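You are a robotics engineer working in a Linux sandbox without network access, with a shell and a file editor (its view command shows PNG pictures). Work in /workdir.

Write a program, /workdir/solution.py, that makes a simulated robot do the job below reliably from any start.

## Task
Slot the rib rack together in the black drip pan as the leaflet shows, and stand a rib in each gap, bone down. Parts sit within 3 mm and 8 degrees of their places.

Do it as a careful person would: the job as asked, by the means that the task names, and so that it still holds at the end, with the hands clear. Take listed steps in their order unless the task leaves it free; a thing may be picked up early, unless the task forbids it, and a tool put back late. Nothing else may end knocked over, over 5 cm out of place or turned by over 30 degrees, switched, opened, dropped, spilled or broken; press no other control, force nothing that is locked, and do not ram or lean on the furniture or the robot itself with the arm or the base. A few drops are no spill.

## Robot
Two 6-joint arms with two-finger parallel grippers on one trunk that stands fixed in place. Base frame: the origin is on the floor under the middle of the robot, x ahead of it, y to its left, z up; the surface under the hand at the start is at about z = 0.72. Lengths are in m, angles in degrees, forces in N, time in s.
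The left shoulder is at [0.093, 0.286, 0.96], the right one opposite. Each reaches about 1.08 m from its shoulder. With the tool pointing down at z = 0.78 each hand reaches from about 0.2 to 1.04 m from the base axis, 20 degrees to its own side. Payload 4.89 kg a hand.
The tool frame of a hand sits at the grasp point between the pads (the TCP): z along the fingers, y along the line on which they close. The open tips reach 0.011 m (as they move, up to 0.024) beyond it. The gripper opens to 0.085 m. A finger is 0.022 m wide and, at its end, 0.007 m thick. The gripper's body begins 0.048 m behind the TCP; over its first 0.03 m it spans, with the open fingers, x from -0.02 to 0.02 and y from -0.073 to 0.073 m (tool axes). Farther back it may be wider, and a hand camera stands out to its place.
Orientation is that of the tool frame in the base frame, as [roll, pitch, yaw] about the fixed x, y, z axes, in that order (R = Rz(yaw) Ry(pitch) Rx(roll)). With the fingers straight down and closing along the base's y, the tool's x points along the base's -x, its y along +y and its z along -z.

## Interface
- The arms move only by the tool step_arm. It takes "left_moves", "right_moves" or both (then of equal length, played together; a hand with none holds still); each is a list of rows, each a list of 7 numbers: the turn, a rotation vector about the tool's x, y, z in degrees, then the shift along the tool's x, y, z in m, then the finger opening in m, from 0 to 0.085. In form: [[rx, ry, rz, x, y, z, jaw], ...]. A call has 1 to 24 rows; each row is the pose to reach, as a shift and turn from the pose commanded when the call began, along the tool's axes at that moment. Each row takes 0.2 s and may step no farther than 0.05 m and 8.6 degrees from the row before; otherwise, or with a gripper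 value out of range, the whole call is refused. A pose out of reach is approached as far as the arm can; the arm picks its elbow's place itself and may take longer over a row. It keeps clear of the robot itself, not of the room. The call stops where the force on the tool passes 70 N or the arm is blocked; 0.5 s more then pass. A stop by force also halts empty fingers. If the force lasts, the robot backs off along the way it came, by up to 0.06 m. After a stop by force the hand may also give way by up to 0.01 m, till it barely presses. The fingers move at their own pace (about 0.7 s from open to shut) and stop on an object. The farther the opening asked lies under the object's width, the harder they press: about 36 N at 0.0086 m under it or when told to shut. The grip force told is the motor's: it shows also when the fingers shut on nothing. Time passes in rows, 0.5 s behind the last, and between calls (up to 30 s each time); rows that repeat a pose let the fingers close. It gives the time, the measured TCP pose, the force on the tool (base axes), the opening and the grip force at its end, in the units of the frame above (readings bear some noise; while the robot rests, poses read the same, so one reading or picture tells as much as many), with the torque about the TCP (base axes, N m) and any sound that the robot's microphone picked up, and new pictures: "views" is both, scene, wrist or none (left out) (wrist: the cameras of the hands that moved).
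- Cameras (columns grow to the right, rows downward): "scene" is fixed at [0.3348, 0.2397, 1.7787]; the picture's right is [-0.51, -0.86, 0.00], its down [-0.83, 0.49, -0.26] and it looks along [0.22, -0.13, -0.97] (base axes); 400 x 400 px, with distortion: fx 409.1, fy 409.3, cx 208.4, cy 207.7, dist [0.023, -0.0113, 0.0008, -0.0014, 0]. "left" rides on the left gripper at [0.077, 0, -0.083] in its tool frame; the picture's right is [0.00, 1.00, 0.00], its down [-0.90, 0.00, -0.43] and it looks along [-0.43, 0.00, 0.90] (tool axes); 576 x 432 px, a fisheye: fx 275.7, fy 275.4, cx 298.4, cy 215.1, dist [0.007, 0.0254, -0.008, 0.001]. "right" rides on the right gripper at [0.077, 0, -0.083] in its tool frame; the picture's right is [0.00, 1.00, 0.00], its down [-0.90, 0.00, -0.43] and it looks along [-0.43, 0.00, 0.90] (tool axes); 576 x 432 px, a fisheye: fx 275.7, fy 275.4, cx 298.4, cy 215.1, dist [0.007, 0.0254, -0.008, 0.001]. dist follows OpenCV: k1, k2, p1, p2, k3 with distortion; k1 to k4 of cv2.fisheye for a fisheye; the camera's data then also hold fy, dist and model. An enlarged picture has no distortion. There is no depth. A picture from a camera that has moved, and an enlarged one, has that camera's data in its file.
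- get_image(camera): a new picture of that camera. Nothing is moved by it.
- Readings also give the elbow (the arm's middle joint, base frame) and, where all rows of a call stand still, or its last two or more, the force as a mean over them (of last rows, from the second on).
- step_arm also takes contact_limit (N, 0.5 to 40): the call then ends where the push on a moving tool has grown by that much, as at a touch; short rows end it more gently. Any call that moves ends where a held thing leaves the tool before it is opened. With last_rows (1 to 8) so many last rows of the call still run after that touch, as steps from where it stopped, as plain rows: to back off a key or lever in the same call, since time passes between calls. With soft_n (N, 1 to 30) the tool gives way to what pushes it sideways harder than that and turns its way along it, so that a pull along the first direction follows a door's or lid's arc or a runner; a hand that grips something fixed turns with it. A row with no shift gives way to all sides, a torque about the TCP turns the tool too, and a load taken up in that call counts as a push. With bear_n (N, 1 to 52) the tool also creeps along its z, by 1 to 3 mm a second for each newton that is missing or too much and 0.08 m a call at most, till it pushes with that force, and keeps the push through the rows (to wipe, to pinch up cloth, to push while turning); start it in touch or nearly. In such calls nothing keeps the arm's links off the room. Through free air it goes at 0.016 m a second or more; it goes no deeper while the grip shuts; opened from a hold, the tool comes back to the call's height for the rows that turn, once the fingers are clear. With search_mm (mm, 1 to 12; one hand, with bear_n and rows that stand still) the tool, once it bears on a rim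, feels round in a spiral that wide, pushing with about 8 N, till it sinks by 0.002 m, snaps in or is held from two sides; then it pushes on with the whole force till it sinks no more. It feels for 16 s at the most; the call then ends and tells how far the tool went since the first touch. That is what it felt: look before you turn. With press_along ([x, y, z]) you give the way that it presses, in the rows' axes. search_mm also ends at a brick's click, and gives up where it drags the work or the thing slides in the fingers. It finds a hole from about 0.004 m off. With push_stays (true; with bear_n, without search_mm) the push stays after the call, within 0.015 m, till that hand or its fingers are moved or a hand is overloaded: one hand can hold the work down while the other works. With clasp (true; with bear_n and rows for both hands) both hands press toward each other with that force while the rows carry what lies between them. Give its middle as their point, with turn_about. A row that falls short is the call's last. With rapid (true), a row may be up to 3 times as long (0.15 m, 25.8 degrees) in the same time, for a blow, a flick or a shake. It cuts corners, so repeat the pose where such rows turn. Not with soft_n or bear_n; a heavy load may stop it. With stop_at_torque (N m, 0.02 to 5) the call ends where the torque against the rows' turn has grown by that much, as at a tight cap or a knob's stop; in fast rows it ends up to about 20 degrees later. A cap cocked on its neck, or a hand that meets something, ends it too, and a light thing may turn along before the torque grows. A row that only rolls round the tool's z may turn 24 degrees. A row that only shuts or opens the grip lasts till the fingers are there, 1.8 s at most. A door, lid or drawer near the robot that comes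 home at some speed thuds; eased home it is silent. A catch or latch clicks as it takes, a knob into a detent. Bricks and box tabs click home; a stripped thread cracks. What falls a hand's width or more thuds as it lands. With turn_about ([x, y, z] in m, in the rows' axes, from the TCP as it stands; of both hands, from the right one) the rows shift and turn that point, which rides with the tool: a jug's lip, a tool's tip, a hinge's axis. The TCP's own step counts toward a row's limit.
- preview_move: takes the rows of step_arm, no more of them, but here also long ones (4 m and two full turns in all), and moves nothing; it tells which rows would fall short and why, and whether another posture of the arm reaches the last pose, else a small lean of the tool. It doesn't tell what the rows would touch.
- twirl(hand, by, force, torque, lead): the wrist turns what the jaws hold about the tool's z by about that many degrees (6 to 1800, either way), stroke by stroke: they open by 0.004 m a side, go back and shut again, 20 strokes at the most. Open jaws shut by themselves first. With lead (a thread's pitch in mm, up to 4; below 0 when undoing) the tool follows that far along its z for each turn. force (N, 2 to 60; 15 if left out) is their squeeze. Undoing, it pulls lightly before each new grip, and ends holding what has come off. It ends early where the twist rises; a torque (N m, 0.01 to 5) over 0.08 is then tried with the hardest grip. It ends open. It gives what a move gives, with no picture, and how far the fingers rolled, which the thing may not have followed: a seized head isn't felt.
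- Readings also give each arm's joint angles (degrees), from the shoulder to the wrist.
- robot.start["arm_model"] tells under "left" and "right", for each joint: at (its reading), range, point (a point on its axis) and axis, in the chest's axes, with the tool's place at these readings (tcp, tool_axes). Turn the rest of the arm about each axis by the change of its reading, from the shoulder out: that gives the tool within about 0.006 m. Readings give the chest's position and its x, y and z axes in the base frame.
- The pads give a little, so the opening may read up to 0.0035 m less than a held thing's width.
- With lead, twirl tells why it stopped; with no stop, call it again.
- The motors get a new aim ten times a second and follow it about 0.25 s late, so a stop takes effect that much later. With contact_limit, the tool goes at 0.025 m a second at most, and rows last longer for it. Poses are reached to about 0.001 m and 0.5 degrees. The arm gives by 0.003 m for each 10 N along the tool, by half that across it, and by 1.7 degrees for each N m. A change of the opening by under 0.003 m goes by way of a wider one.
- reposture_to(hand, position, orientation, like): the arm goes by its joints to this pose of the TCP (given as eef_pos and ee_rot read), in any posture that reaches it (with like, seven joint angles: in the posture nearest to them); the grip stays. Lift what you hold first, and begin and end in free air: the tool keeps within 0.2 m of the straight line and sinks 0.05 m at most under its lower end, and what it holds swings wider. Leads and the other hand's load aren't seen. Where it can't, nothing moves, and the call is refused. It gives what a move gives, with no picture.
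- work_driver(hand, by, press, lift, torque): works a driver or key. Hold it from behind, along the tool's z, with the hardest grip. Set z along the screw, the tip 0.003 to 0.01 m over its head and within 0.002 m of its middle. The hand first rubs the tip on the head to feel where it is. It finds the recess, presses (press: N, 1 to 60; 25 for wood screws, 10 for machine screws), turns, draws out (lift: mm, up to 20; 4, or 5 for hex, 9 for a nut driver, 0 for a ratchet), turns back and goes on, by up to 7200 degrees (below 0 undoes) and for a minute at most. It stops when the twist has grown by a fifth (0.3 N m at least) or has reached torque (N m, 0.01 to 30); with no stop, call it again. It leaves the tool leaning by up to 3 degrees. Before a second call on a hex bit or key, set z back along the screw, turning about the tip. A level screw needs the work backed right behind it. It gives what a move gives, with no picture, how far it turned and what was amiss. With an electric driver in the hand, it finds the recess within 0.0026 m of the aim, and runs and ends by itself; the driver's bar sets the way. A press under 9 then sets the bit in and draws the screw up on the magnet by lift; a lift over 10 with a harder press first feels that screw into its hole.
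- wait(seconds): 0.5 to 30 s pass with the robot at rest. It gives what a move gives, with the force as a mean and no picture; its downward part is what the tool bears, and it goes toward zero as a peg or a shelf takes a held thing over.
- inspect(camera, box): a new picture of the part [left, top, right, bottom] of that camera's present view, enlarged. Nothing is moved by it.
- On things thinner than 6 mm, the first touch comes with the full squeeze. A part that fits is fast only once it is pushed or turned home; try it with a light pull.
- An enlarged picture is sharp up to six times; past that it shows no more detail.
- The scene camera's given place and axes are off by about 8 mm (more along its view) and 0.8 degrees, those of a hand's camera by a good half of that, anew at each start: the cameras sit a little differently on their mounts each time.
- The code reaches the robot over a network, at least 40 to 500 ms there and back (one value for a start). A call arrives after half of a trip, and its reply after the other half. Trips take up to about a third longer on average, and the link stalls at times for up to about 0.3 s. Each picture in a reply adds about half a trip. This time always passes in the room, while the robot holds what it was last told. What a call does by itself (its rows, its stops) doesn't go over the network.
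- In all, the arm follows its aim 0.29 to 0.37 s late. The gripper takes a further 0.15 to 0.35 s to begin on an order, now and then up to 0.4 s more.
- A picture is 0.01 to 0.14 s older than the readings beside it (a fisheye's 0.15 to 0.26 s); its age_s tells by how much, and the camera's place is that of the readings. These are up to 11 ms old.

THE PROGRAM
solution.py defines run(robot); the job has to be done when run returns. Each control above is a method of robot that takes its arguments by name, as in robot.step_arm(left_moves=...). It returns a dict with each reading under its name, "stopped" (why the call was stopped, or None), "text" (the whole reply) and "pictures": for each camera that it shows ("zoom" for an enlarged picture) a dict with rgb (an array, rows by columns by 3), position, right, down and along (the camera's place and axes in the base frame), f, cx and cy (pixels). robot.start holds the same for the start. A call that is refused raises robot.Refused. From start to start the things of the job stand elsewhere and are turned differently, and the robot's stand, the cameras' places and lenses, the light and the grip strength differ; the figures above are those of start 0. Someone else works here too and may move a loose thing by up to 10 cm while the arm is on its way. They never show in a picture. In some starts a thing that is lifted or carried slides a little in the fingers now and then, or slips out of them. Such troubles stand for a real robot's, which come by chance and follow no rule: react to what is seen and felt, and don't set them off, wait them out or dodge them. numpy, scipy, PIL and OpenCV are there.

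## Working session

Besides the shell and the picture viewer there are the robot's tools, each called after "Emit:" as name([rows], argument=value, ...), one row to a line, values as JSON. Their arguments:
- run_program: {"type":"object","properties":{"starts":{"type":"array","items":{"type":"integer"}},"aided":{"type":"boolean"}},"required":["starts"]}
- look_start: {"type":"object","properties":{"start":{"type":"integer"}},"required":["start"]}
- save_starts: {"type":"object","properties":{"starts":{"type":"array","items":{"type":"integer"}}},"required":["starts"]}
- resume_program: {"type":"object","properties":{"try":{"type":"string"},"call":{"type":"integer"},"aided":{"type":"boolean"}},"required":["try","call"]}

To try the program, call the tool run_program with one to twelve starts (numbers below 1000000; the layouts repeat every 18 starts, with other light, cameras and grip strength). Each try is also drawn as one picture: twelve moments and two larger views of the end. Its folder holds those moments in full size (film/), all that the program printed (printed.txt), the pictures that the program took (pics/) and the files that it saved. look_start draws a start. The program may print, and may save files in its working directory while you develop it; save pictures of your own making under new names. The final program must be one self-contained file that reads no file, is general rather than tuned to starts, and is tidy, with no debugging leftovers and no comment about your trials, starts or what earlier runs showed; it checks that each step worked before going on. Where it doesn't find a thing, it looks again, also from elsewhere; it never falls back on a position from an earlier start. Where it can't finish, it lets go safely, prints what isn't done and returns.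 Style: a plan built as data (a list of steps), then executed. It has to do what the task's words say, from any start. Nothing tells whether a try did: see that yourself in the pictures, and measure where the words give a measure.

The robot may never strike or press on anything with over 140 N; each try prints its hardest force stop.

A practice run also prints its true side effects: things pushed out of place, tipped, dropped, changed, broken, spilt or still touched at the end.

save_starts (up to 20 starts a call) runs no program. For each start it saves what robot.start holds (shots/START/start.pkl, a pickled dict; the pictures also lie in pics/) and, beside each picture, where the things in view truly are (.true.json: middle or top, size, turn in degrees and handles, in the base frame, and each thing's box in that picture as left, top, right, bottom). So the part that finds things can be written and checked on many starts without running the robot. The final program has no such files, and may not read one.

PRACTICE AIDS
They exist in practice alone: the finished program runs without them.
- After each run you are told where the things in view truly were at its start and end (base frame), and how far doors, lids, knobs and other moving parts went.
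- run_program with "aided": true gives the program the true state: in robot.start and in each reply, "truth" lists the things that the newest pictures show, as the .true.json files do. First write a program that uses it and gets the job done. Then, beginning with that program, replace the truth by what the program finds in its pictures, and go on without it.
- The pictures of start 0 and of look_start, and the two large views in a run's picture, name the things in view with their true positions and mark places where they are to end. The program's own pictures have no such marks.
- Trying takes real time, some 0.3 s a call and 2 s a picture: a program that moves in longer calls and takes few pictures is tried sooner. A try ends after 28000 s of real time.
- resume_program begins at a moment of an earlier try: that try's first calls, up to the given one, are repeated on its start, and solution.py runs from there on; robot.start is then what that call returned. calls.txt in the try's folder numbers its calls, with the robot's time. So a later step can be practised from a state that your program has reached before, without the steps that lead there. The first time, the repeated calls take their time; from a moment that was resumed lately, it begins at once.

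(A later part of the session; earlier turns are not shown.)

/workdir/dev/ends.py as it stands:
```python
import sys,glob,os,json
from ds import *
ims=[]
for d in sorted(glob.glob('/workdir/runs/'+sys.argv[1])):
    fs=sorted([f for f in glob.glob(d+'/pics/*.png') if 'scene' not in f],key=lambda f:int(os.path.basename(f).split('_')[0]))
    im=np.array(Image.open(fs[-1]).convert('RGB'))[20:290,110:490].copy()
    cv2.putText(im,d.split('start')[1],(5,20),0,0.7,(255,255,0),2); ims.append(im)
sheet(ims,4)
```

Emit:
run_program(starts=[250,251,252,253,254,255,256,257,258,259,260,261])

```text
start 250: the program ran to its end; ended at 666 s after 362 calls; force stops 0; side effects: none; picture: runs/039_start250/film.png
truly, at the start (base frame, m): long slotted rail middle [0.804, 0.196, 0.746], turned 5.0 degrees; long slotted rail middle [0.801, 0.23, 0.746], turned 5.0 degrees; divider plate middle [0.722, 0.258, 0.76], turned 5.0 degrees; divider plate middle [0.874, 0.272, 0.76], turned 5.0 degrees; divider plate middle [0.719, 0.293, 0.76], turned 5.0 degrees; divider plate middle [0.87, 0.307, 0.76], turned 5.0 degrees; divider plate middle [0.716, 0.328, 0.76], turned 5.0 degrees; rubbed beef rib middle [0.64, -0.293, 0.75], turned -89.0 degrees; rubbed beef rib middle [0.71, -0.294, 0.75], turned -94.0 degrees; rubbed beef rib middle [0.78, -0.294, 0.75], turned -90.0 degrees; rubbed beef rib middle [0.989, -0.312, 0.746], turned -107.0 degrees; white rib tray middle [0.745, -0.294, 0.727], turned -91.0 degrees; grooved plate stand middle [0.798, 0.265, 0.73], turned -85.0 degrees; black drip pan middle [0.76, -0.007, 0.732], turned -90.0 degrees; glaze cup middle [0.68, -0.446, 0.735], turned -90.0 degrees
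truly, at the end (base frame, m): long slotted rail middle [0.795, -0.007, 0.742], turned 90.0 degrees; long slotted rail middle [0.725, -0.007, 0.742], turned 90.0 degrees; divider plate middle [0.759, -0.117, 0.762], turned 0.0 degrees; divider plate middle [0.759, 0.047, 0.762], turned 0.0 degrees; divider plate middle [0.76, -0.062, 0.762], turned 0.0 degrees; divider plate middle [0.76, 0.103, 0.762], turned 0.0 degrees; divider plate middle [0.759, -0.007, 0.762], turned 0.0 degrees; rubbed beef rib middle [0.76, -0.034, 0.786], turned 0.0 degrees; rubbed beef rib middle [0.76, 0.076, 0.786], turned 180.0 degrees; rubbed beef rib middle [0.76, 0.02, 0.786], turned 0.0 degrees; rubbed beef rib middle [0.76, -0.089, 0.786], turned 180.0 degrees; brown takeaway box left lid wing middle [0.627, -0.643, 0.721], turned to 0.0 degrees (shut 90.0, open 0.0); glaze cup middle [0.68, -0.446, 0.735], turned -90.0 degrees; brown takeaway box left back ear middle [0.617, -0.755, 0.721], turned to 0.0 degrees (shut 90.0, open 0.0)
truly, parts that move: brown takeaway box lid flap turns from 90 (shut) to 0 (open) degrees: 0 at the start, 0 to 0 on the way, 0 at the end; brown takeaway box left lid wing turns from 90 (shut) to 0 (open) degrees: 0 at the start, 0 to 0 on the way, 0 at the end; brown takeaway box left back ear turns from 90 (shut) to 0 (open) degrees: 0 at the start, 0 to 0 on the way, 0 at the end; brown takeaway box lid turns from 90 (shut) to 0 (open) degrees: 0 at the start, 0 to 0 on the way, 0 at the end; brown takeaway box right lid wing turns from 90 (shut) to 0 (open) degrees: 0 at the start, 0 to 0 on the way, 0 at the end

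start 251: the program ran to its end; ended at 1096 s after 408 calls; force stops 0; side effects: none; picture: runs/039_start251/film.png
truly, at the start (base frame, m): long slotted rail middle [0.716, 0.207, 0.746], turned -3.0 degrees; long slotted rail middle [0.718, 0.242, 0.746], turned -3.0 degrees; divider plate middle [0.644, 0.281, 0.76], turned -3.0 degrees; divider plate middle [0.795, 0.272, 0.76], turned -3.0 degrees; divider plate middle [0.646, 0.316, 0.76], turned -3.0 degrees; divider plate middle [0.798, 0.307, 0.76], turned -3.0 degrees; divider plate middle [0.648, 0.351, 0.76], turned -3.0 degrees; rubbed beef rib middle [0.684, -0.316, 0.75], turned -101.0 degrees; rubbed beef rib middle [0.913, -0.062, 0.746], turned 101.0 degrees; rubbed beef rib middle [0.808, -0.305, 0.75], turned -88.0 degrees; rubbed beef rib middle [0.865, -0.315, 0.75], turned 95.0 degrees; white rib tray middle [0.773, -0.306, 0.727], turned -89.0 degrees; glaze cup middle [0.68, -0.446, 0.735], turned -90.0 degrees; grooved plate stand middle [0.72, 0.277, 0.73], turned -93.0 degrees; slaw cup middle [0.8, -0.446, 0.735], turned -90.0 degrees; black drip pan middle [0.76, -0.007, 0.732], turned -90.0 degrees
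truly, at the end (base frame, m): long slotted rail middle [0.784, 0.167, 0.721], turned -1.0 degrees; long slotted rail middle [0.795, -0.008, 0.742], turned -90.0 degrees; divider plate middle [0.644, 0.282, 0.76], turned -3.0 degrees; divider plate middle [0.796, 0.274, 0.76], turned -3.0 degrees; divider plate middle [0.646, 0.317, 0.76], turned -3.0 degrees; divider plate middle [0.798, 0.309, 0.76], turned -3.0 degrees; divider plate middle [0.648, 0.352, 0.76], turned -3.0 degrees; rubbed beef rib middle [0.684, -0.316, 0.75], turned -101.0 degrees; rubbed beef rib middle [0.913, -0.062, 0.746], turned 101.0 degrees; rubbed beef rib middle [0.808, -0.305, 0.75], turned -88.0 degrees; rubbed beef rib middle [0.865, -0.315, 0.75], turned 95.0 degrees; brown takeaway box left lid wing middle [0.627, -0.643, 0.721], turned to 0.0 degrees (shut 90.0, open 0.0); glaze cup middle [0.68, -0.446, 0.735], turned -90.0 degrees; brown takeaway box left back ear middle [0.617, -0.755, 0.721], turned to 0.0 degrees (shut 90.0, open 0.0)
truly, parts that move: brown takeaway box lid flap turns from 90 (shut) to 0 (open) degrees: 0 at the start, 0 to 0 on the way, 0 at the end; brown takeaway box left lid wing turns from 90 (shut) to 0 (open) degrees: 0 at the start, 0 to 0 on the way, 0 at the end; brown takeaway box left back ear turns from 90 (shut) to 0 (open) degrees: 0 at the start, 0 to 0 on the way, 0 at the end
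Stopped: a rail could not be fitted. Not done: rail 2 in its clips; divider 1 across the rails; divider 2 across the rails; divider 3 across the rails; divider 4 across the rails; divider 5 across the rails; a close look at the ribs; a rib in gap 1; a rib in gap 2; a rib in gap 3; a rib in gap 4; the last look at the ribs; hands clear.

start 252: the program ran to its end; ended at 959 s after 526 calls; force stops 0; side effects: none; picture: runs/039_start252/film.png
truly, at the start (base frame, m): long slotted rail middle [0.68, 0.251, 0.746], turned 2.0 degrees; long slotted rail middle [0.678, 0.286, 0.746], turned 2.0 degrees; divider plate middle [0.601, 0.318, 0.76], turned 2.0 degrees; divider plate middle [0.753, 0.324, 0.76], turned 2.0 degrees; divider plate middle [0.6, 0.353, 0.76], turned 2.0 degrees; divider plate middle [0.752, 0.359, 0.76], turned 2.0 degrees; divider plate middle [0.598, 0.388, 0.76], turned 2.0 degrees; rubbed beef rib middle [0.6, -0.238, 0.75], turned -92.0 degrees; rubbed beef rib middle [0.67, -0.243, 0.75], turned -97.0 degrees; rubbed beef rib middle [0.74, -0.248, 0.75], turned -93.0 degrees; rubbed beef rib middle [0.809, -0.253, 0.75], turned -96.0 degrees; grooved plate stand middle [0.677, 0.321, 0.73], turned -88.0 degrees; white rib tray middle [0.705, -0.245, 0.727], turned -94.0 degrees; glaze cup middle [0.63, -0.396, 0.735], turned -90.0 degrees; black drip pan middle [0.71, 0.043, 0.732], turned -90.0 degrees; slaw cup middle [0.75, -0.396, 0.735], turned -90.0 degrees
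truly, at the end (base frame, m): long slotted rail middle [0.745, 0.044, 0.742], turned 90.0 degrees; long slotted rail middle [0.675, 0.044, 0.742], turned 90.0 degrees; divider plate middle [0.709, -0.066, 0.762], turned 0.0 degrees; divider plate middle [0.71, -0.011, 0.762], turned 0.0 degrees; divider plate middle [0.71, 0.044, 0.762], turned 0.0 degrees; divider plate middle [0.71, 0.154, 0.762], turned 0.0 degrees; divider plate middle [0.71, 0.099, 0.762], turned 0.0 degrees; rubbed beef rib middle [0.711, -0.039, 0.786], turned -180.0 degrees; rubbed beef rib middle [0.71, 0.125, 0.786], turned -180.0 degrees; rubbed beef rib middle [0.711, 0.016, 0.786], turned 180.0 degrees; rubbed beef rib middle [0.71, 0.071, 0.786], turned -180.0 degrees; brown takeaway box left lid wing middle [0.577, -0.593, 0.721], turned to 0.0 degrees (shut 90.0, open 0.0); brown takeaway box left back ear middle [0.567, -0.705, 0.721], turned to 0.0 degrees (shut 90.0, open 0.0); glaze cup middle [0.63, -0.396, 0.735], turned -90.0 degrees; brown takeaway box lid middle [0.69, -0.596, 0.721], turned to 0.0 degrees (shut 90.0, open 0.0); brown takeaway box lid flap middle [0.69, -0.493, 0.721], turned to 0.0 degrees (shut 90.0, open 0.0)
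truly, parts that move: brown takeaway box lid flap turns from 90 (shut) to 0 (open) degrees: 0 at the start, 0 to 0 on the way, 0 at the end; brown takeaway box left lid wing turns from 90 (shut) to 0 (open) degrees: 0 at the start, 0 to 0 on the way, 0 at the end; brown takeaway box left back ear turns from 90 (shut) to 0 (open) degrees: 0 at the start, 0 to 0 on the way, 0 at the end; brown takeaway box lid turns from 90 (shut) to 0 (open) degrees: 0 at the start, 0 to 0 on the way, 0 at the end

start 253: the program ran to its end; ended at 607 s after 347 calls; force stops 0; side effects: none; picture: runs/039_start253/film.png
truly, at the start (base frame, m): long slotted rail middle [0.758, 0.204, 0.746], turned 8.0 degrees; long slotted rail middle [0.754, 0.239, 0.746], turned 8.0 degrees; divider plate middle [0.674, 0.264, 0.76], turned 8.0 degrees; divider plate middle [0.825, 0.284, 0.76], turned 8.0 degrees; divider plate middle [0.669, 0.298, 0.76], turned 8.0 degrees; divider plate middle [0.82, 0.318, 0.76], turned 8.0 degrees; divider plate middle [0.665, 0.333, 0.76], turned 8.0 degrees; rubbed beef rib middle [0.594, -0.134, 0.746], turned -112.0 degrees; rubbed beef rib middle [0.684, -0.3, 0.75], turned -93.0 degrees; rubbed beef rib middle [0.754, -0.3, 0.75], turned -89.0 degrees; rubbed beef rib middle [0.951, -0.247, 0.746], turned 82.0 degrees; grooved plate stand middle [0.749, 0.274, 0.73], turned -82.0 degrees; white rib tray middle [0.719, -0.3, 0.727], turned -90.0 degrees; black drip pan middle [0.76, -0.007, 0.732], turned -90.0 degrees; glaze cup middle [0.68, -0.446, 0.735], turned -90.0 degrees
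truly, at the end (base frame, m): long slotted rail middle [0.795, -0.008, 0.742], turned -90.0 degrees; long slotted rail middle [0.725, -0.008, 0.742], turned -90.0 degrees; divider plate middle [0.76, -0.118, 0.762], turned 0.0 degrees; divider plate middle [0.76, -0.063, 0.762], turned 0.0 degrees; divider plate middle [0.76, -0.008, 0.762], turned 0.0 degrees; divider plate middle [0.759, 0.102, 0.762], turned 0.0 degrees; divider plate middle [0.759, 0.047, 0.762], turned 0.0 degrees; rubbed beef rib middle [0.76, 0.076, 0.786], turned 180.0 degrees; rubbed beef rib middle [0.761, -0.036, 0.786], turned 180.0 degrees; rubbed beef rib middle [0.761, 0.02, 0.786], turned 0.0 degrees; rubbed beef rib middle [0.762, -0.091, 0.786], turned 0.0 degrees; brown takeaway box left lid wing middle [0.627, -0.643, 0.721], turned to 0.0 degrees (shut 90.0, open 0.0); glaze cup middle [0.68, -0.446, 0.735], turned -90.0 degrees; brown takeaway box left back ear middle [0.617, -0.755, 0.721], turned to 0.0 degrees (shut 90.0, open 0.0)
truly, parts that move: brown takeaway box lid flap turns from 90 (shut) to 0 (open) degrees: 0 at the start, 0 to 0 on the way, 0 at the end; brown takeaway box left lid wing turns from 90 (shut) to 0 (open) degrees: 0 at the start, 0 to 0 on the way, 0 at the end; brown takeaway box left back ear turns from 90 (shut) to 0 (open) degrees: 0 at the start, 0 to 0 on the way, 0 at the end

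start 254: the program ran to its end; ended at 604 s after 334 calls; force stops 0; side effects: none; picture: runs/039_start254/film.png
truly, at the start (base frame, m): long slotted rail middle [0.775, 0.209, 0.746], turned 6.0 degrees; long slotted rail middle [0.772, 0.244, 0.746], turned 6.0 degrees; divider plate middle [0.692, 0.271, 0.76], turned 6.0 degrees; divider plate middle [0.844, 0.287, 0.76], turned 6.0 degrees; divider plate middle [0.689, 0.306, 0.76], turned 6.0 degrees; divider plate middle [0.84, 0.321, 0.76], turned 6.0 degrees; divider plate middle [0.685, 0.341, 0.76], turned 6.0 degrees; rubbed beef rib middle [0.569, -0.327, 0.746], turned -85.0 degrees; rubbed beef rib middle [0.727, -0.294, 0.75], turned -96.0 degrees; rubbed beef rib middle [0.946, -0.226, 0.746], turned -90.0 degrees; rubbed beef rib middle [0.867, -0.302, 0.75], turned -95.0 degrees; grooved plate stand middle [0.768, 0.279, 0.73], turned -84.0 degrees; white rib tray middle [0.762, -0.296, 0.727], turned -93.0 degrees; glaze cup middle [0.68, -0.446, 0.735], turned -90.0 degrees
truly, at the end (base frame, m): long slotted rail middle [0.795, -0.007, 0.742], turned -90.0 degrees; long slotted rail middle [0.725, -0.006, 0.742], turned 90.0 degrees; divider plate middle [0.76, -0.116, 0.762], turned 0.0 degrees; divider plate middle [0.76, 0.048, 0.762], turned 0.0 degrees; divider plate middle [0.76, -0.062, 0.762], turned 0.0 degrees; divider plate middle [0.76, 0.104, 0.762], turned 0.0 degrees; divider plate middle [0.76, -0.006, 0.762], turned 0.0 degrees; rubbed beef rib middle [0.76, -0.033, 0.786], turned 0.0 degrees; rubbed beef rib middle [0.759, 0.022, 0.786], turned 179.0 degrees; rubbed beef rib middle [0.759, -0.09, 0.786], turned -180.0 degrees; rubbed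 beef rib middle [0.76, 0.077, 0.786], turned -180.0 degrees; brown takeaway box left lid wing middle [0.627, -0.643, 0.721], turned to 0.0 degrees (shut 90.0, open 0.0); glaze cup middle [0.68, -0.446, 0.735], turned -90.0 degrees; brown takeaway box left back ear middle [0.617, -0.755, 0.721], turned to 0.0 degrees (shut 90.0, open 0.0)
truly, parts that move: brown takeaway box lid flap turns from 90 (shut) to 0 (open) degrees: 0 at the start, 0 to 0 on the way, 0 at the end; brown takeaway box left lid wing turns from 90 (shut) to 0 (open) degrees: 0 at the start, 0 to 0 on the way, 0 at the end; brown takeaway box left back ear turns from 90 (shut) to 0 (open) degrees: 0 at the start, 0 to 0 on the way, 0 at the end

start 255: the program ran to its end; ended at 802 s after 431 calls; force stops 0; side effects: none; picture: runs/039_start255/film.png
truly, at the start (base frame, m): long slotted rail middle [0.804, 0.147, 0.746], turned 3.0 degrees; long slotted rail middle [0.802, 0.182, 0.746], turned 3.0 degrees; divider plate middle [0.724, 0.213, 0.76], turned 3.0 degrees; divider plate middle [0.876, 0.221, 0.76], turned 3.0 degrees; divider plate middle [0.722, 0.248, 0.76], turned 3.0 degrees; divider plate middle [0.874, 0.256, 0.76], turned 3.0 degrees; divider plate middle [0.72, 0.283, 0.76], turned 3.0 degrees; rubbed beef rib middle [0.616, -0.351, 0.75], turned -87.0 degrees; rubbed beef rib middle [0.686, -0.35, 0.75], turned -92.0 degrees; rubbed beef rib middle [0.756, -0.349, 0.75], turned -88.0 degrees; rubbed beef rib middle [0.826, -0.348, 0.75], turned -91.0 degrees; white rib tray middle [0.721, -0.35, 0.727], turned -89.0 degrees; glaze cup middle [0.68, -0.496, 0.735], turned -90.0 degrees; slaw cup middle [0.8, -0.496, 0.735], turned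 -90.0 degrees; grooved plate stand middle [0.8, 0.217, 0.73], turned -87.0 degrees; black drip pan middle [0.76, -0.057, 0.732], turned -90.0 degrees
truly, at the end (base frame, m): long slotted rail middle [0.795, -0.057, 0.742], turned -90.0 degrees; long slotted rail middle [0.725, -0.056, 0.742], turned 90.0 degrees; divider plate middle [0.76, -0.166, 0.762], turned 0.0 degrees; divider plate middle [0.76, -0.111, 0.762], turned 0.0 degrees; divider plate middle [0.76, -0.057, 0.762], turned 0.0 degrees; divider plate middle [0.76, 0.053, 0.762], turned 0.0 degrees; divider plate middle [0.76, -0.001, 0.762], turned 0.0 degrees; rubbed beef rib middle [0.761, 0.026, 0.786], turned 0.0 degrees; rubbed beef rib middle [0.761, -0.029, 0.786], turned -180.0 degrees; rubbed beef rib middle [0.76, -0.084, 0.786], turned 0.0 degrees; rubbed beef rib middle [0.76, -0.139, 0.786], turned -180.0 degrees; glaze cup middle [0.68, -0.496, 0.735], turned -90.0 degrees; brown takeaway box left lid wing middle [0.627, -0.693, 0.721], turned to 0.0 degrees (shut 90.0, open 0.0)
truly, parts that move: brown takeaway box lid flap turns from 90 (shut) to 0 (open) degrees: 0 at the start, 0 to 0 on the way, 0 at the end; brown takeaway box left lid wing turns from 90 (shut) to 0 (open) degrees: 0 at the start, 0 to 0 on the way, 0 at the end

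start 256: the program ran to its end; ended at 554 s after 329 calls; force stops 0; side effects: none; picture: runs/039_start256/film.png
truly, at the start (base frame, m): long slotted rail middle [0.711, 0.153, 0.746], turned -3.0 degrees; long slotted rail middle [0.713, 0.188, 0.746], turned -3.0 degrees; divider plate middle [0.639, 0.227, 0.76], turned -3.0 degrees; divider plate middle [0.791, 0.218, 0.76], turned -3.0 degrees; divider plate middle [0.641, 0.262, 0.76], turned -3.0 degrees; divider plate middle [0.793, 0.253, 0.76], turned -3.0 degrees; divider plate middle [0.643, 0.297, 0.76], turned -3.0 degrees; rubbed beef rib middle [0.605, -0.036, 0.746], turned 85.0 degrees; rubbed beef rib middle [0.951, -0.276, 0.746], turned 131.0 degrees; rubbed beef rib middle [0.783, -0.352, 0.75], turned -87.0 degrees; rubbed beef rib middle [0.853, -0.35, 0.75], turned -90.0 degrees; grooved plate stand middle [0.715, 0.223, 0.73], turned -93.0 degrees; black drip pan middle [0.76, -0.057, 0.732], turned -90.0 degrees; white rib tray middle [0.748, -0.353, 0.727], turned -88.0 degrees; glaze cup middle [0.68, -0.496, 0.735], turned -90.0 degrees; slaw cup middle [0.8, -0.496, 0.735], turned -90.0 degrees
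truly, at the end (base frame, m): long slotted rail middle [0.795, -0.056, 0.742], turned -90.0 degrees; long slotted rail middle [0.725, -0.056, 0.742], turned 90.0 degrees; divider plate middle [0.76, -0.166, 0.762], turned 0.0 degrees; divider plate middle [0.76, -0.111, 0.762], turned 0.0 degrees; divider plate middle [0.76, -0.056, 0.762], turned 0.0 degrees; divider plate middle [0.759, -0.001, 0.762], turned 0.0 degrees; divider plate middle [0.759, 0.054, 0.762], turned 0.0 degrees; rubbed beef rib middle [0.76, 0.026, 0.786], turned 0.0 degrees; rubbed beef rib middle [0.759, -0.139, 0.786], turned -180.0 degrees; rubbed beef rib middle [0.759, -0.029, 0.786], turned 0.0 degrees; rubbed beef rib middle [0.76, -0.084, 0.786], turned 180.0 degrees; glaze cup middle [0.68, -0.496, 0.735], turned -90.0 degrees; brown takeaway box left lid wing middle [0.627, -0.693, 0.721], turned to 0.0 degrees (shut 90.0, open 0.0)
truly, parts that move: brown takeaway box lid flap turns from 90 (shut) to 0 (open) degrees: 0 at the start, 0 to 0 on the way, 0 at the end; brown takeaway box left lid wing turns from 90 (shut) to 0 (open) degrees: 0 at the start, 0 to 0 on the way, 0 at the end

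start 257: the program ran to its end; ended at 623 s after 348 calls; force stops 0; side effects: none; picture: runs/039_start257/film.png
truly, at the start (base frame, m): long slotted rail middle [0.754, 0.141, 0.746], turned 1.0 degrees; long slotted rail middle [0.753, 0.176, 0.746], turned 1.0 degrees; divider plate middle [0.677, 0.21, 0.76], turned 1.0 degrees; divider plate middle [0.829, 0.213, 0.76], turned 1.0 degrees; divider plate middle [0.676, 0.245, 0.76], turned 1.0 degrees; divider plate middle [0.828, 0.248, 0.76], turned 1.0 degrees; divider plate middle [0.675, 0.28, 0.76], turned 1.0 degrees; rubbed beef rib middle [0.668, -0.338, 0.75], turned -85.0 degrees; rubbed beef rib middle [1.002, -0.261, 0.746], turned 125.0 degrees; rubbed beef rib middle [0.772, -0.349, 0.75], turned -87.0 degrees; rubbed beef rib middle [0.842, -0.346, 0.75], turned -90.0 degrees; grooved plate stand middle [0.753, 0.211, 0.73], turned -89.0 degrees; white rib tray middle [0.737, -0.35, 0.727], turned -88.0 degrees; black drip pan middle [0.76, -0.057, 0.732], turned -90.0 degrees; glaze cup middle [0.68, -0.496, 0.735], turned -90.0 degrees; slaw cup middle [0.8, -0.496, 0.735], turned -90.0 degrees
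truly, at the end (base frame, m): long slotted rail middle [0.795, -0.058, 0.742], turned 90.0 degrees; long slotted rail middle [0.725, -0.057, 0.742], turned 90.0 degrees; divider plate middle [0.759, -0.167, 0.762], turned 0.0 degrees; divider plate middle [0.76, -0.113, 0.762], turned 0.0 degrees; divider plate middle [0.76, -0.057, 0.762], turned 0.0 degrees; divider plate middle [0.76, -0.003, 0.762], turned 0.0 degrees; divider plate middle [0.76, 0.052, 0.762], turned 0.0 degrees; rubbed beef rib middle [0.759, 0.026, 0.786], turned 0.0 degrees; rubbed beef rib middle [0.76, -0.139, 0.786], turned 180.0 degrees; rubbed beef rib middle [0.759, -0.029, 0.786], turned 0.0 degrees; rubbed beef rib middle [0.76, -0.085, 0.786], turned 180.0 degrees; glaze cup middle [0.68, -0.496, 0.735], turned -90.0 degrees; brown takeaway box left lid wing middle [0.627, -0.693, 0.721], turned to 0.0 degrees (shut 90.0, open 0.0)
truly, parts that move: brown takeaway box lid flap turns from 90 (shut) to 0 (open) degrees: 0 at the start, 0 to 0 on the way, 0 at the end; brown takeaway box left lid wing turns from 90 (shut) to 0 (open) degrees: 0 at the start, 0 to 0 on the way, 0 at the end

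start 258: the program ran to its end; ended at 658 s after 417 calls; force stops 0; side effects: none; picture: runs/039_start258/film.png
truly, at the start (base frame, m): long slotted rail middle [0.734, 0.185, 0.746], turned 2.0 degrees; long slotted rail middle [0.733, 0.22, 0.746], turned 2.0 degrees; divider plate middle [0.655, 0.252, 0.76], turned 2.0 degrees; divider plate middle [0.807, 0.258, 0.76], turned 2.0 degrees; divider plate middle [0.654, 0.287, 0.76], turned 2.0 degrees; divider plate middle [0.806, 0.293, 0.76], turned 2.0 degrees; divider plate middle [0.653, 0.322, 0.76], turned 2.0 degrees; rubbed beef rib middle [0.617, -0.289, 0.75], turned -87.0 degrees; rubbed beef rib middle [0.687, -0.288, 0.75], turned -92.0 degrees; rubbed beef rib middle [0.757, -0.287, 0.75], turned -88.0 degrees; rubbed beef rib middle [0.944, -0.115, 0.746], turned 68.0 degrees; white rib tray middle [0.722, -0.288, 0.727], turned -89.0 degrees; black drip pan middle [0.76, -0.007, 0.732], turned -90.0 degrees; glaze cup middle [0.68, -0.446, 0.735], turned -90.0 degrees; slaw cup middle [0.8, -0.446, 0.735], turned -90.0 degrees; grooved plate stand middle [0.731, 0.255, 0.73], turned -88.0 degrees
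truly, at the end (base frame, m): long slotted rail middle [0.795, -0.006, 0.742], turned -90.0 degrees; long slotted rail middle [0.725, -0.006, 0.742], turned -90.0 degrees; divider plate middle [0.76, -0.116, 0.762], turned 0.0 degrees; divider plate middle [0.76, -0.061, 0.762], turned 0.0 degrees; divider plate middle [0.76, -0.006, 0.762], turned 0.0 degrees; divider plate middle [0.76, 0.049, 0.762], turned 0.0 degrees; divider plate middle [0.759, 0.104, 0.762], turned 0.0 degrees; rubbed beef rib middle [0.76, 0.076, 0.786], turned 1.0 degrees; rubbed beef rib middle [0.761, -0.034, 0.786], turned 180.0 degrees; rubbed beef rib middle [0.76, 0.021, 0.786], turned 0.0 degrees; rubbed beef rib middle [0.76, -0.088, 0.786], turned 0.0 degrees; brown takeaway box left lid wing middle [0.627, -0.643, 0.721], turned to 0.0 degrees (shut 90.0, open 0.0); glaze cup middle [0.68, -0.446, 0.735], turned -90.0 degrees; brown takeaway box left back ear middle [0.617, -0.755, 0.721], turned to 0.0 degrees (shut 90.0, open 0.0)
truly, parts that move: brown takeaway box lid flap turns from 90 (shut) to 0 (open) degrees: 0 at the start, 0 to 0 on the way, 0 at the end; brown takeaway box left lid wing turns from 90 (shut) to 0 (open) degrees: 0 at the start, 0 to 0 on the way, 0 at the end; brown takeaway box left back ear turns from 90 (shut) to 0 (open) degrees: 0 at the start, 0 to 0 on the way, 0 at the end

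start 259: the program ran to its end; ended at 639 s after 339 calls; force stops 0; side effects: none; picture: runs/039_start259/film.png
truly, at the start (base frame, m): long slotted rail middle [0.713, 0.29, 0.746], turned 1.0 degrees; long slotted rail middle [0.713, 0.325, 0.746], turned 1.0 degrees; divider plate middle [0.636, 0.359, 0.76], turned 1.0 degrees; divider plate middle [0.788, 0.362, 0.76], turned 1.0 degrees; divider plate middle [0.635, 0.394, 0.76], turned 1.0 degrees; divider plate middle [0.787, 0.397, 0.76], turned 1.0 degrees; divider plate middle [0.635, 0.429, 0.76], turned 1.0 degrees; rubbed beef rib middle [0.677, -0.202, 0.75], turned -87.0 degrees; rubbed beef rib middle [0.747, -0.201, 0.75], turned -92.0 degrees; rubbed beef rib middle [0.817, -0.2, 0.75], turned -88.0 degrees; rubbed beef rib middle [0.911, -0.208, 0.75], turned -85.0 degrees; brown takeaway box left back ear middle [0.617, -0.655, 0.721], turned to 0.0 degrees (shut 90.0, open 0.0); brown takeaway box left lid wing middle [0.627, -0.543, 0.721], turned to 0.0 degrees (shut 90.0, open 0.0); brown takeaway box left side middle [0.617, -0.768, 0.721], turned to 0.0 degrees (shut 90.0, open 0.0); brown takeaway box back wall middle [0.74, -0.654, 0.721], turned to -0.0 degrees (shut 90.0, open 0.0); brown takeaway box lid middle [0.74, -0.546, 0.721], turned to 0.0 degrees (shut 90.0, open 0.0)
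truly, at the end (base frame, m): long slotted rail middle [0.795, 0.093, 0.742], turned 90.0 degrees; long slotted rail middle [0.725, 0.093, 0.742], turned 90.0 degrees; divider plate middle [0.76, -0.017, 0.762], turned 0.0 degrees; divider plate middle [0.76, 0.038, 0.762], turned 0.0 degrees; divider plate middle [0.761, 0.093, 0.762], turned 0.0 degrees; divider plate middle [0.761, 0.148, 0.762], turned 0.0 degrees; divider plate middle [0.761, 0.202, 0.762], turned 0.0 degrees; rubbed beef rib middle [0.761, 0.175, 0.786], turned 0.0 degrees; rubbed beef rib middle [0.761, 0.011, 0.786], turned -180.0 degrees; rubbed beef rib middle [0.76, 0.065, 0.786], turned 0.0 degrees; rubbed beef rib middle [0.759, 0.12, 0.786], turned 0.0 degrees; brown takeaway box left lid wing middle [0.627, -0.543, 0.721], turned to 0.0 degrees (shut 90.0, open 0.0); brown takeaway box left back ear middle [0.617, -0.655, 0.721], turned to 0.0 degrees (shut 90.0, open 0.0); brown takeaway box left side middle [0.617, -0.768, 0.721], turned to 0.0 degrees (shut 90.0, open 0.0)
truly, parts that move: brown takeaway box left back ear turns from 90 (shut) to 0 (open) degrees: 0 at the start, 0 to 0 on the way, 0 at the end; brown takeaway box left lid wing turns from 90 (shut) to 0 (open) degrees: 0 at the start, 0 to 0 on the way, 0 at the end; brown takeaway box left side turns from 90 (shut) to 0 (open) degrees: 0 at the start, 0 to 0 on the way, 0 at the end; brown takeaway box back wall turns from 90 (shut) to 0 (open) degrees: -0 at the start, -0 to -0 on the way, -0 at the end; brown takeaway box lid turns from 90 (shut) to 0 (open) degrees: 0 at the start, 0 to 0 on the way, 0 at the end; brown takeaway box lid flap turns from 90 (shut) to 0 (open) degrees: 0 at the start, 0 to 0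 on the way, 0 at the end

start 260: the program ran to its end; ended at 593 s after 328 calls; force stops 0; side effects: none; picture: runs/039_start260/film.png
truly, at the start (base frame, m): long slotted rail middle [0.711, 0.203, 0.746], turned 0.0 degrees; long slotted rail middle [0.71, 0.238, 0.746], turned 0.0 degrees; divider plate middle [0.634, 0.273, 0.76], turned 0.0 degrees; divider plate middle [0.786, 0.273, 0.76], turned 0.0 degrees; divider plate middle [0.634, 0.308, 0.76], turned 0.0 degrees; divider plate middle [0.786, 0.308, 0.76], turned 0.0 degrees; divider plate middle [0.634, 0.343, 0.76], turned 0.0 degrees; rubbed beef rib middle [0.61, -0.293, 0.75], turned -89.0 degrees; rubbed beef rib middle [0.68, -0.294, 0.75], turned -94.0 degrees; rubbed beef rib middle [0.75, -0.296, 0.75], turned -90.0 degrees; rubbed beef rib middle [0.922, -0.288, 0.746], turned -100.0 degrees; grooved plate stand middle [0.71, 0.273, 0.73], turned -90.0 degrees; white rib tray middle [0.715, -0.295, 0.727], turned -91.0 degrees; black drip pan middle [0.76, -0.007, 0.732], turned -90.0 degrees
truly, at the end (base frame, m): long slotted rail middle [0.795, -0.007, 0.742], turned -90.0 degrees; long slotted rail middle [0.725, -0.008, 0.742], turned -90.0 degrees; divider plate middle [0.759, -0.117, 0.762], turned 1.0 degrees; divider plate middle [0.759, -0.063, 0.762], turned 0.0 degrees; divider plate middle [0.759, -0.008, 0.762], turned 0.0 degrees; divider plate middle [0.76, 0.103, 0.762], turned 0.0 degrees; divider plate middle [0.759, 0.048, 0.762], turned 0.0 degrees; rubbed beef rib middle [0.761, -0.035, 0.786], turned 0.0 degrees; rubbed beef rib middle [0.761, 0.02, 0.786], turned 180.0 degrees; rubbed beef rib middle [0.76, -0.091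, 0.786], turned 0.0 degrees; rubbed beef rib middle [0.761, 0.076, 0.786], turned -180.0 degrees; brown takeaway box left lid wing middle [0.627, -0.643, 0.721], turned to 0.0 degrees (shut 90.0, open 0.0); glaze cup middle [0.68, -0.446, 0.735], turned -90.0 degrees; brown takeaway box left back ear middle [0.617, -0.755, 0.721], turned to 0.0 degrees (shut 90.0, open 0.0)
truly, parts that move: brown takeaway box lid flap turns from 90 (shut) to 0 (open) degrees: 0 at the start, 0 to 0 on the way, 0 at the end; brown takeaway box left lid wing turns from 90 (shut) to 0 (open) degrees: 0 at the start, 0 to 0 on the way, 0 at the end; brown takeaway box left back ear turns from 90 (shut) to 0 (open) degrees: 0 at the start, 0 to 0 on the way, 0 at the end; brown takeaway box lid turns from 90 (shut) to 0 (open) degrees: 0 at the start, 0 to 0 on the way, 0 at the end

start 261: the program ran to its end; ended at 745 s after 348 calls; force stops 0; side effects: none; picture: runs/039_start261/film.png
truly, at the start (base frame, m): long slotted rail middle [0.722, -0.011, 0.746], turned 2.0 degrees; long slotted rail middle [0.721, 0.024, 0.746], turned 2.0 degrees; divider plate middle [0.643, 0.055, 0.76], turned 2.0 degrees; divider plate middle [0.795, 0.062, 0.76], turned 2.0 degrees; divider plate middle [0.642, 0.09, 0.76], turned 2.0 degrees; divider plate middle [0.794, 0.097, 0.76], turned 2.0 degrees; divider plate middle [0.64, 0.125, 0.76], turned 2.0 degrees; rubbed beef rib middle [0.626, -0.498, 0.75], turned -87.0 degrees; rubbed beef rib middle [0.589, -0.25, 0.746], turned -76.0 degrees; rubbed beef rib middle [0.721, -0.477, 0.75], turned -72.0 degrees; rubbed beef rib middle [0.946, -0.381, 0.746], turned 96.0 degrees; grooved plate stand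 middle [0.719, 0.059, 0.73], turned -88.0 degrees; black drip pan middle [0.76, -0.207, 0.732], turned -90.0 degrees; white rib tray middle [0.731, -0.497, 0.727], turned -89.0 degrees; glaze cup middle [0.68, -0.646, 0.735], turned -90.0 degrees
truly, at the end (base frame, m): long slotted rail middle [0.795, -0.207, 0.742], turned 90.0 degrees; long slotted rail middle [0.725, -0.206, 0.742], turned -90.0 degrees; divider plate middle [0.76, -0.316, 0.762], turned 0.0 degrees; divider plate middle [0.76, -0.262, 0.762], turned 0.0 degrees; divider plate middle [0.76, -0.207, 0.762], turned 0.0 degrees; divider plate middle [0.76, -0.151, 0.762], turned 0.0 degrees; divider plate middle [0.761, -0.096, 0.762], turned 0.0 degrees; rubbed beef rib middle [0.76, -0.29, 0.786], turned 0.0 degrees; rubbed beef rib middle [0.759, -0.179, 0.786], turned 0.0 degrees; rubbed beef rib middle [0.76, -0.123, 0.786], turned 0.0 degrees; rubbed beef rib middle [0.76, -0.235, 0.786], turned -180.0 degrees; glaze cup middle [0.68, -0.646, 0.735], turned -90.0 degrees
truly, parts that move: brown takeaway box lid flap turns from 90 (shut) to 0 (open) degrees: 0 at the start, 0 to 0 on the way, 0 at the end; brown takeaway box left lid wing turns from 90 (shut) to 0 (open) degrees: 0 at the start, 0 to 0 on the way, 0 at the end
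```

```bash
cd /workdir; cp solution.py dev/good_039.txt; rm -rf /tmp/src_039; cp -r src /tmp/src_039; cp -r src dev/src_039; cd dev; python3 ends.py '039_*'; ls ../runs/039_start251 ../runs/039_start251/film; ls ../runs/039_start251/pics | wc -l
```

```text
../runs/039_start251:
calls.txt
film
film.png
pics
printed.txt
solution.py

../runs/039_start251/film:
00_0s.png
01_29s.png
02_78s.png
03_103s.png
04_158s.png
05_205s.png
06_302s.png
07_398s.png
08_523s.png
09_687s.png
10_928s.png
11_1096s.png
314
```

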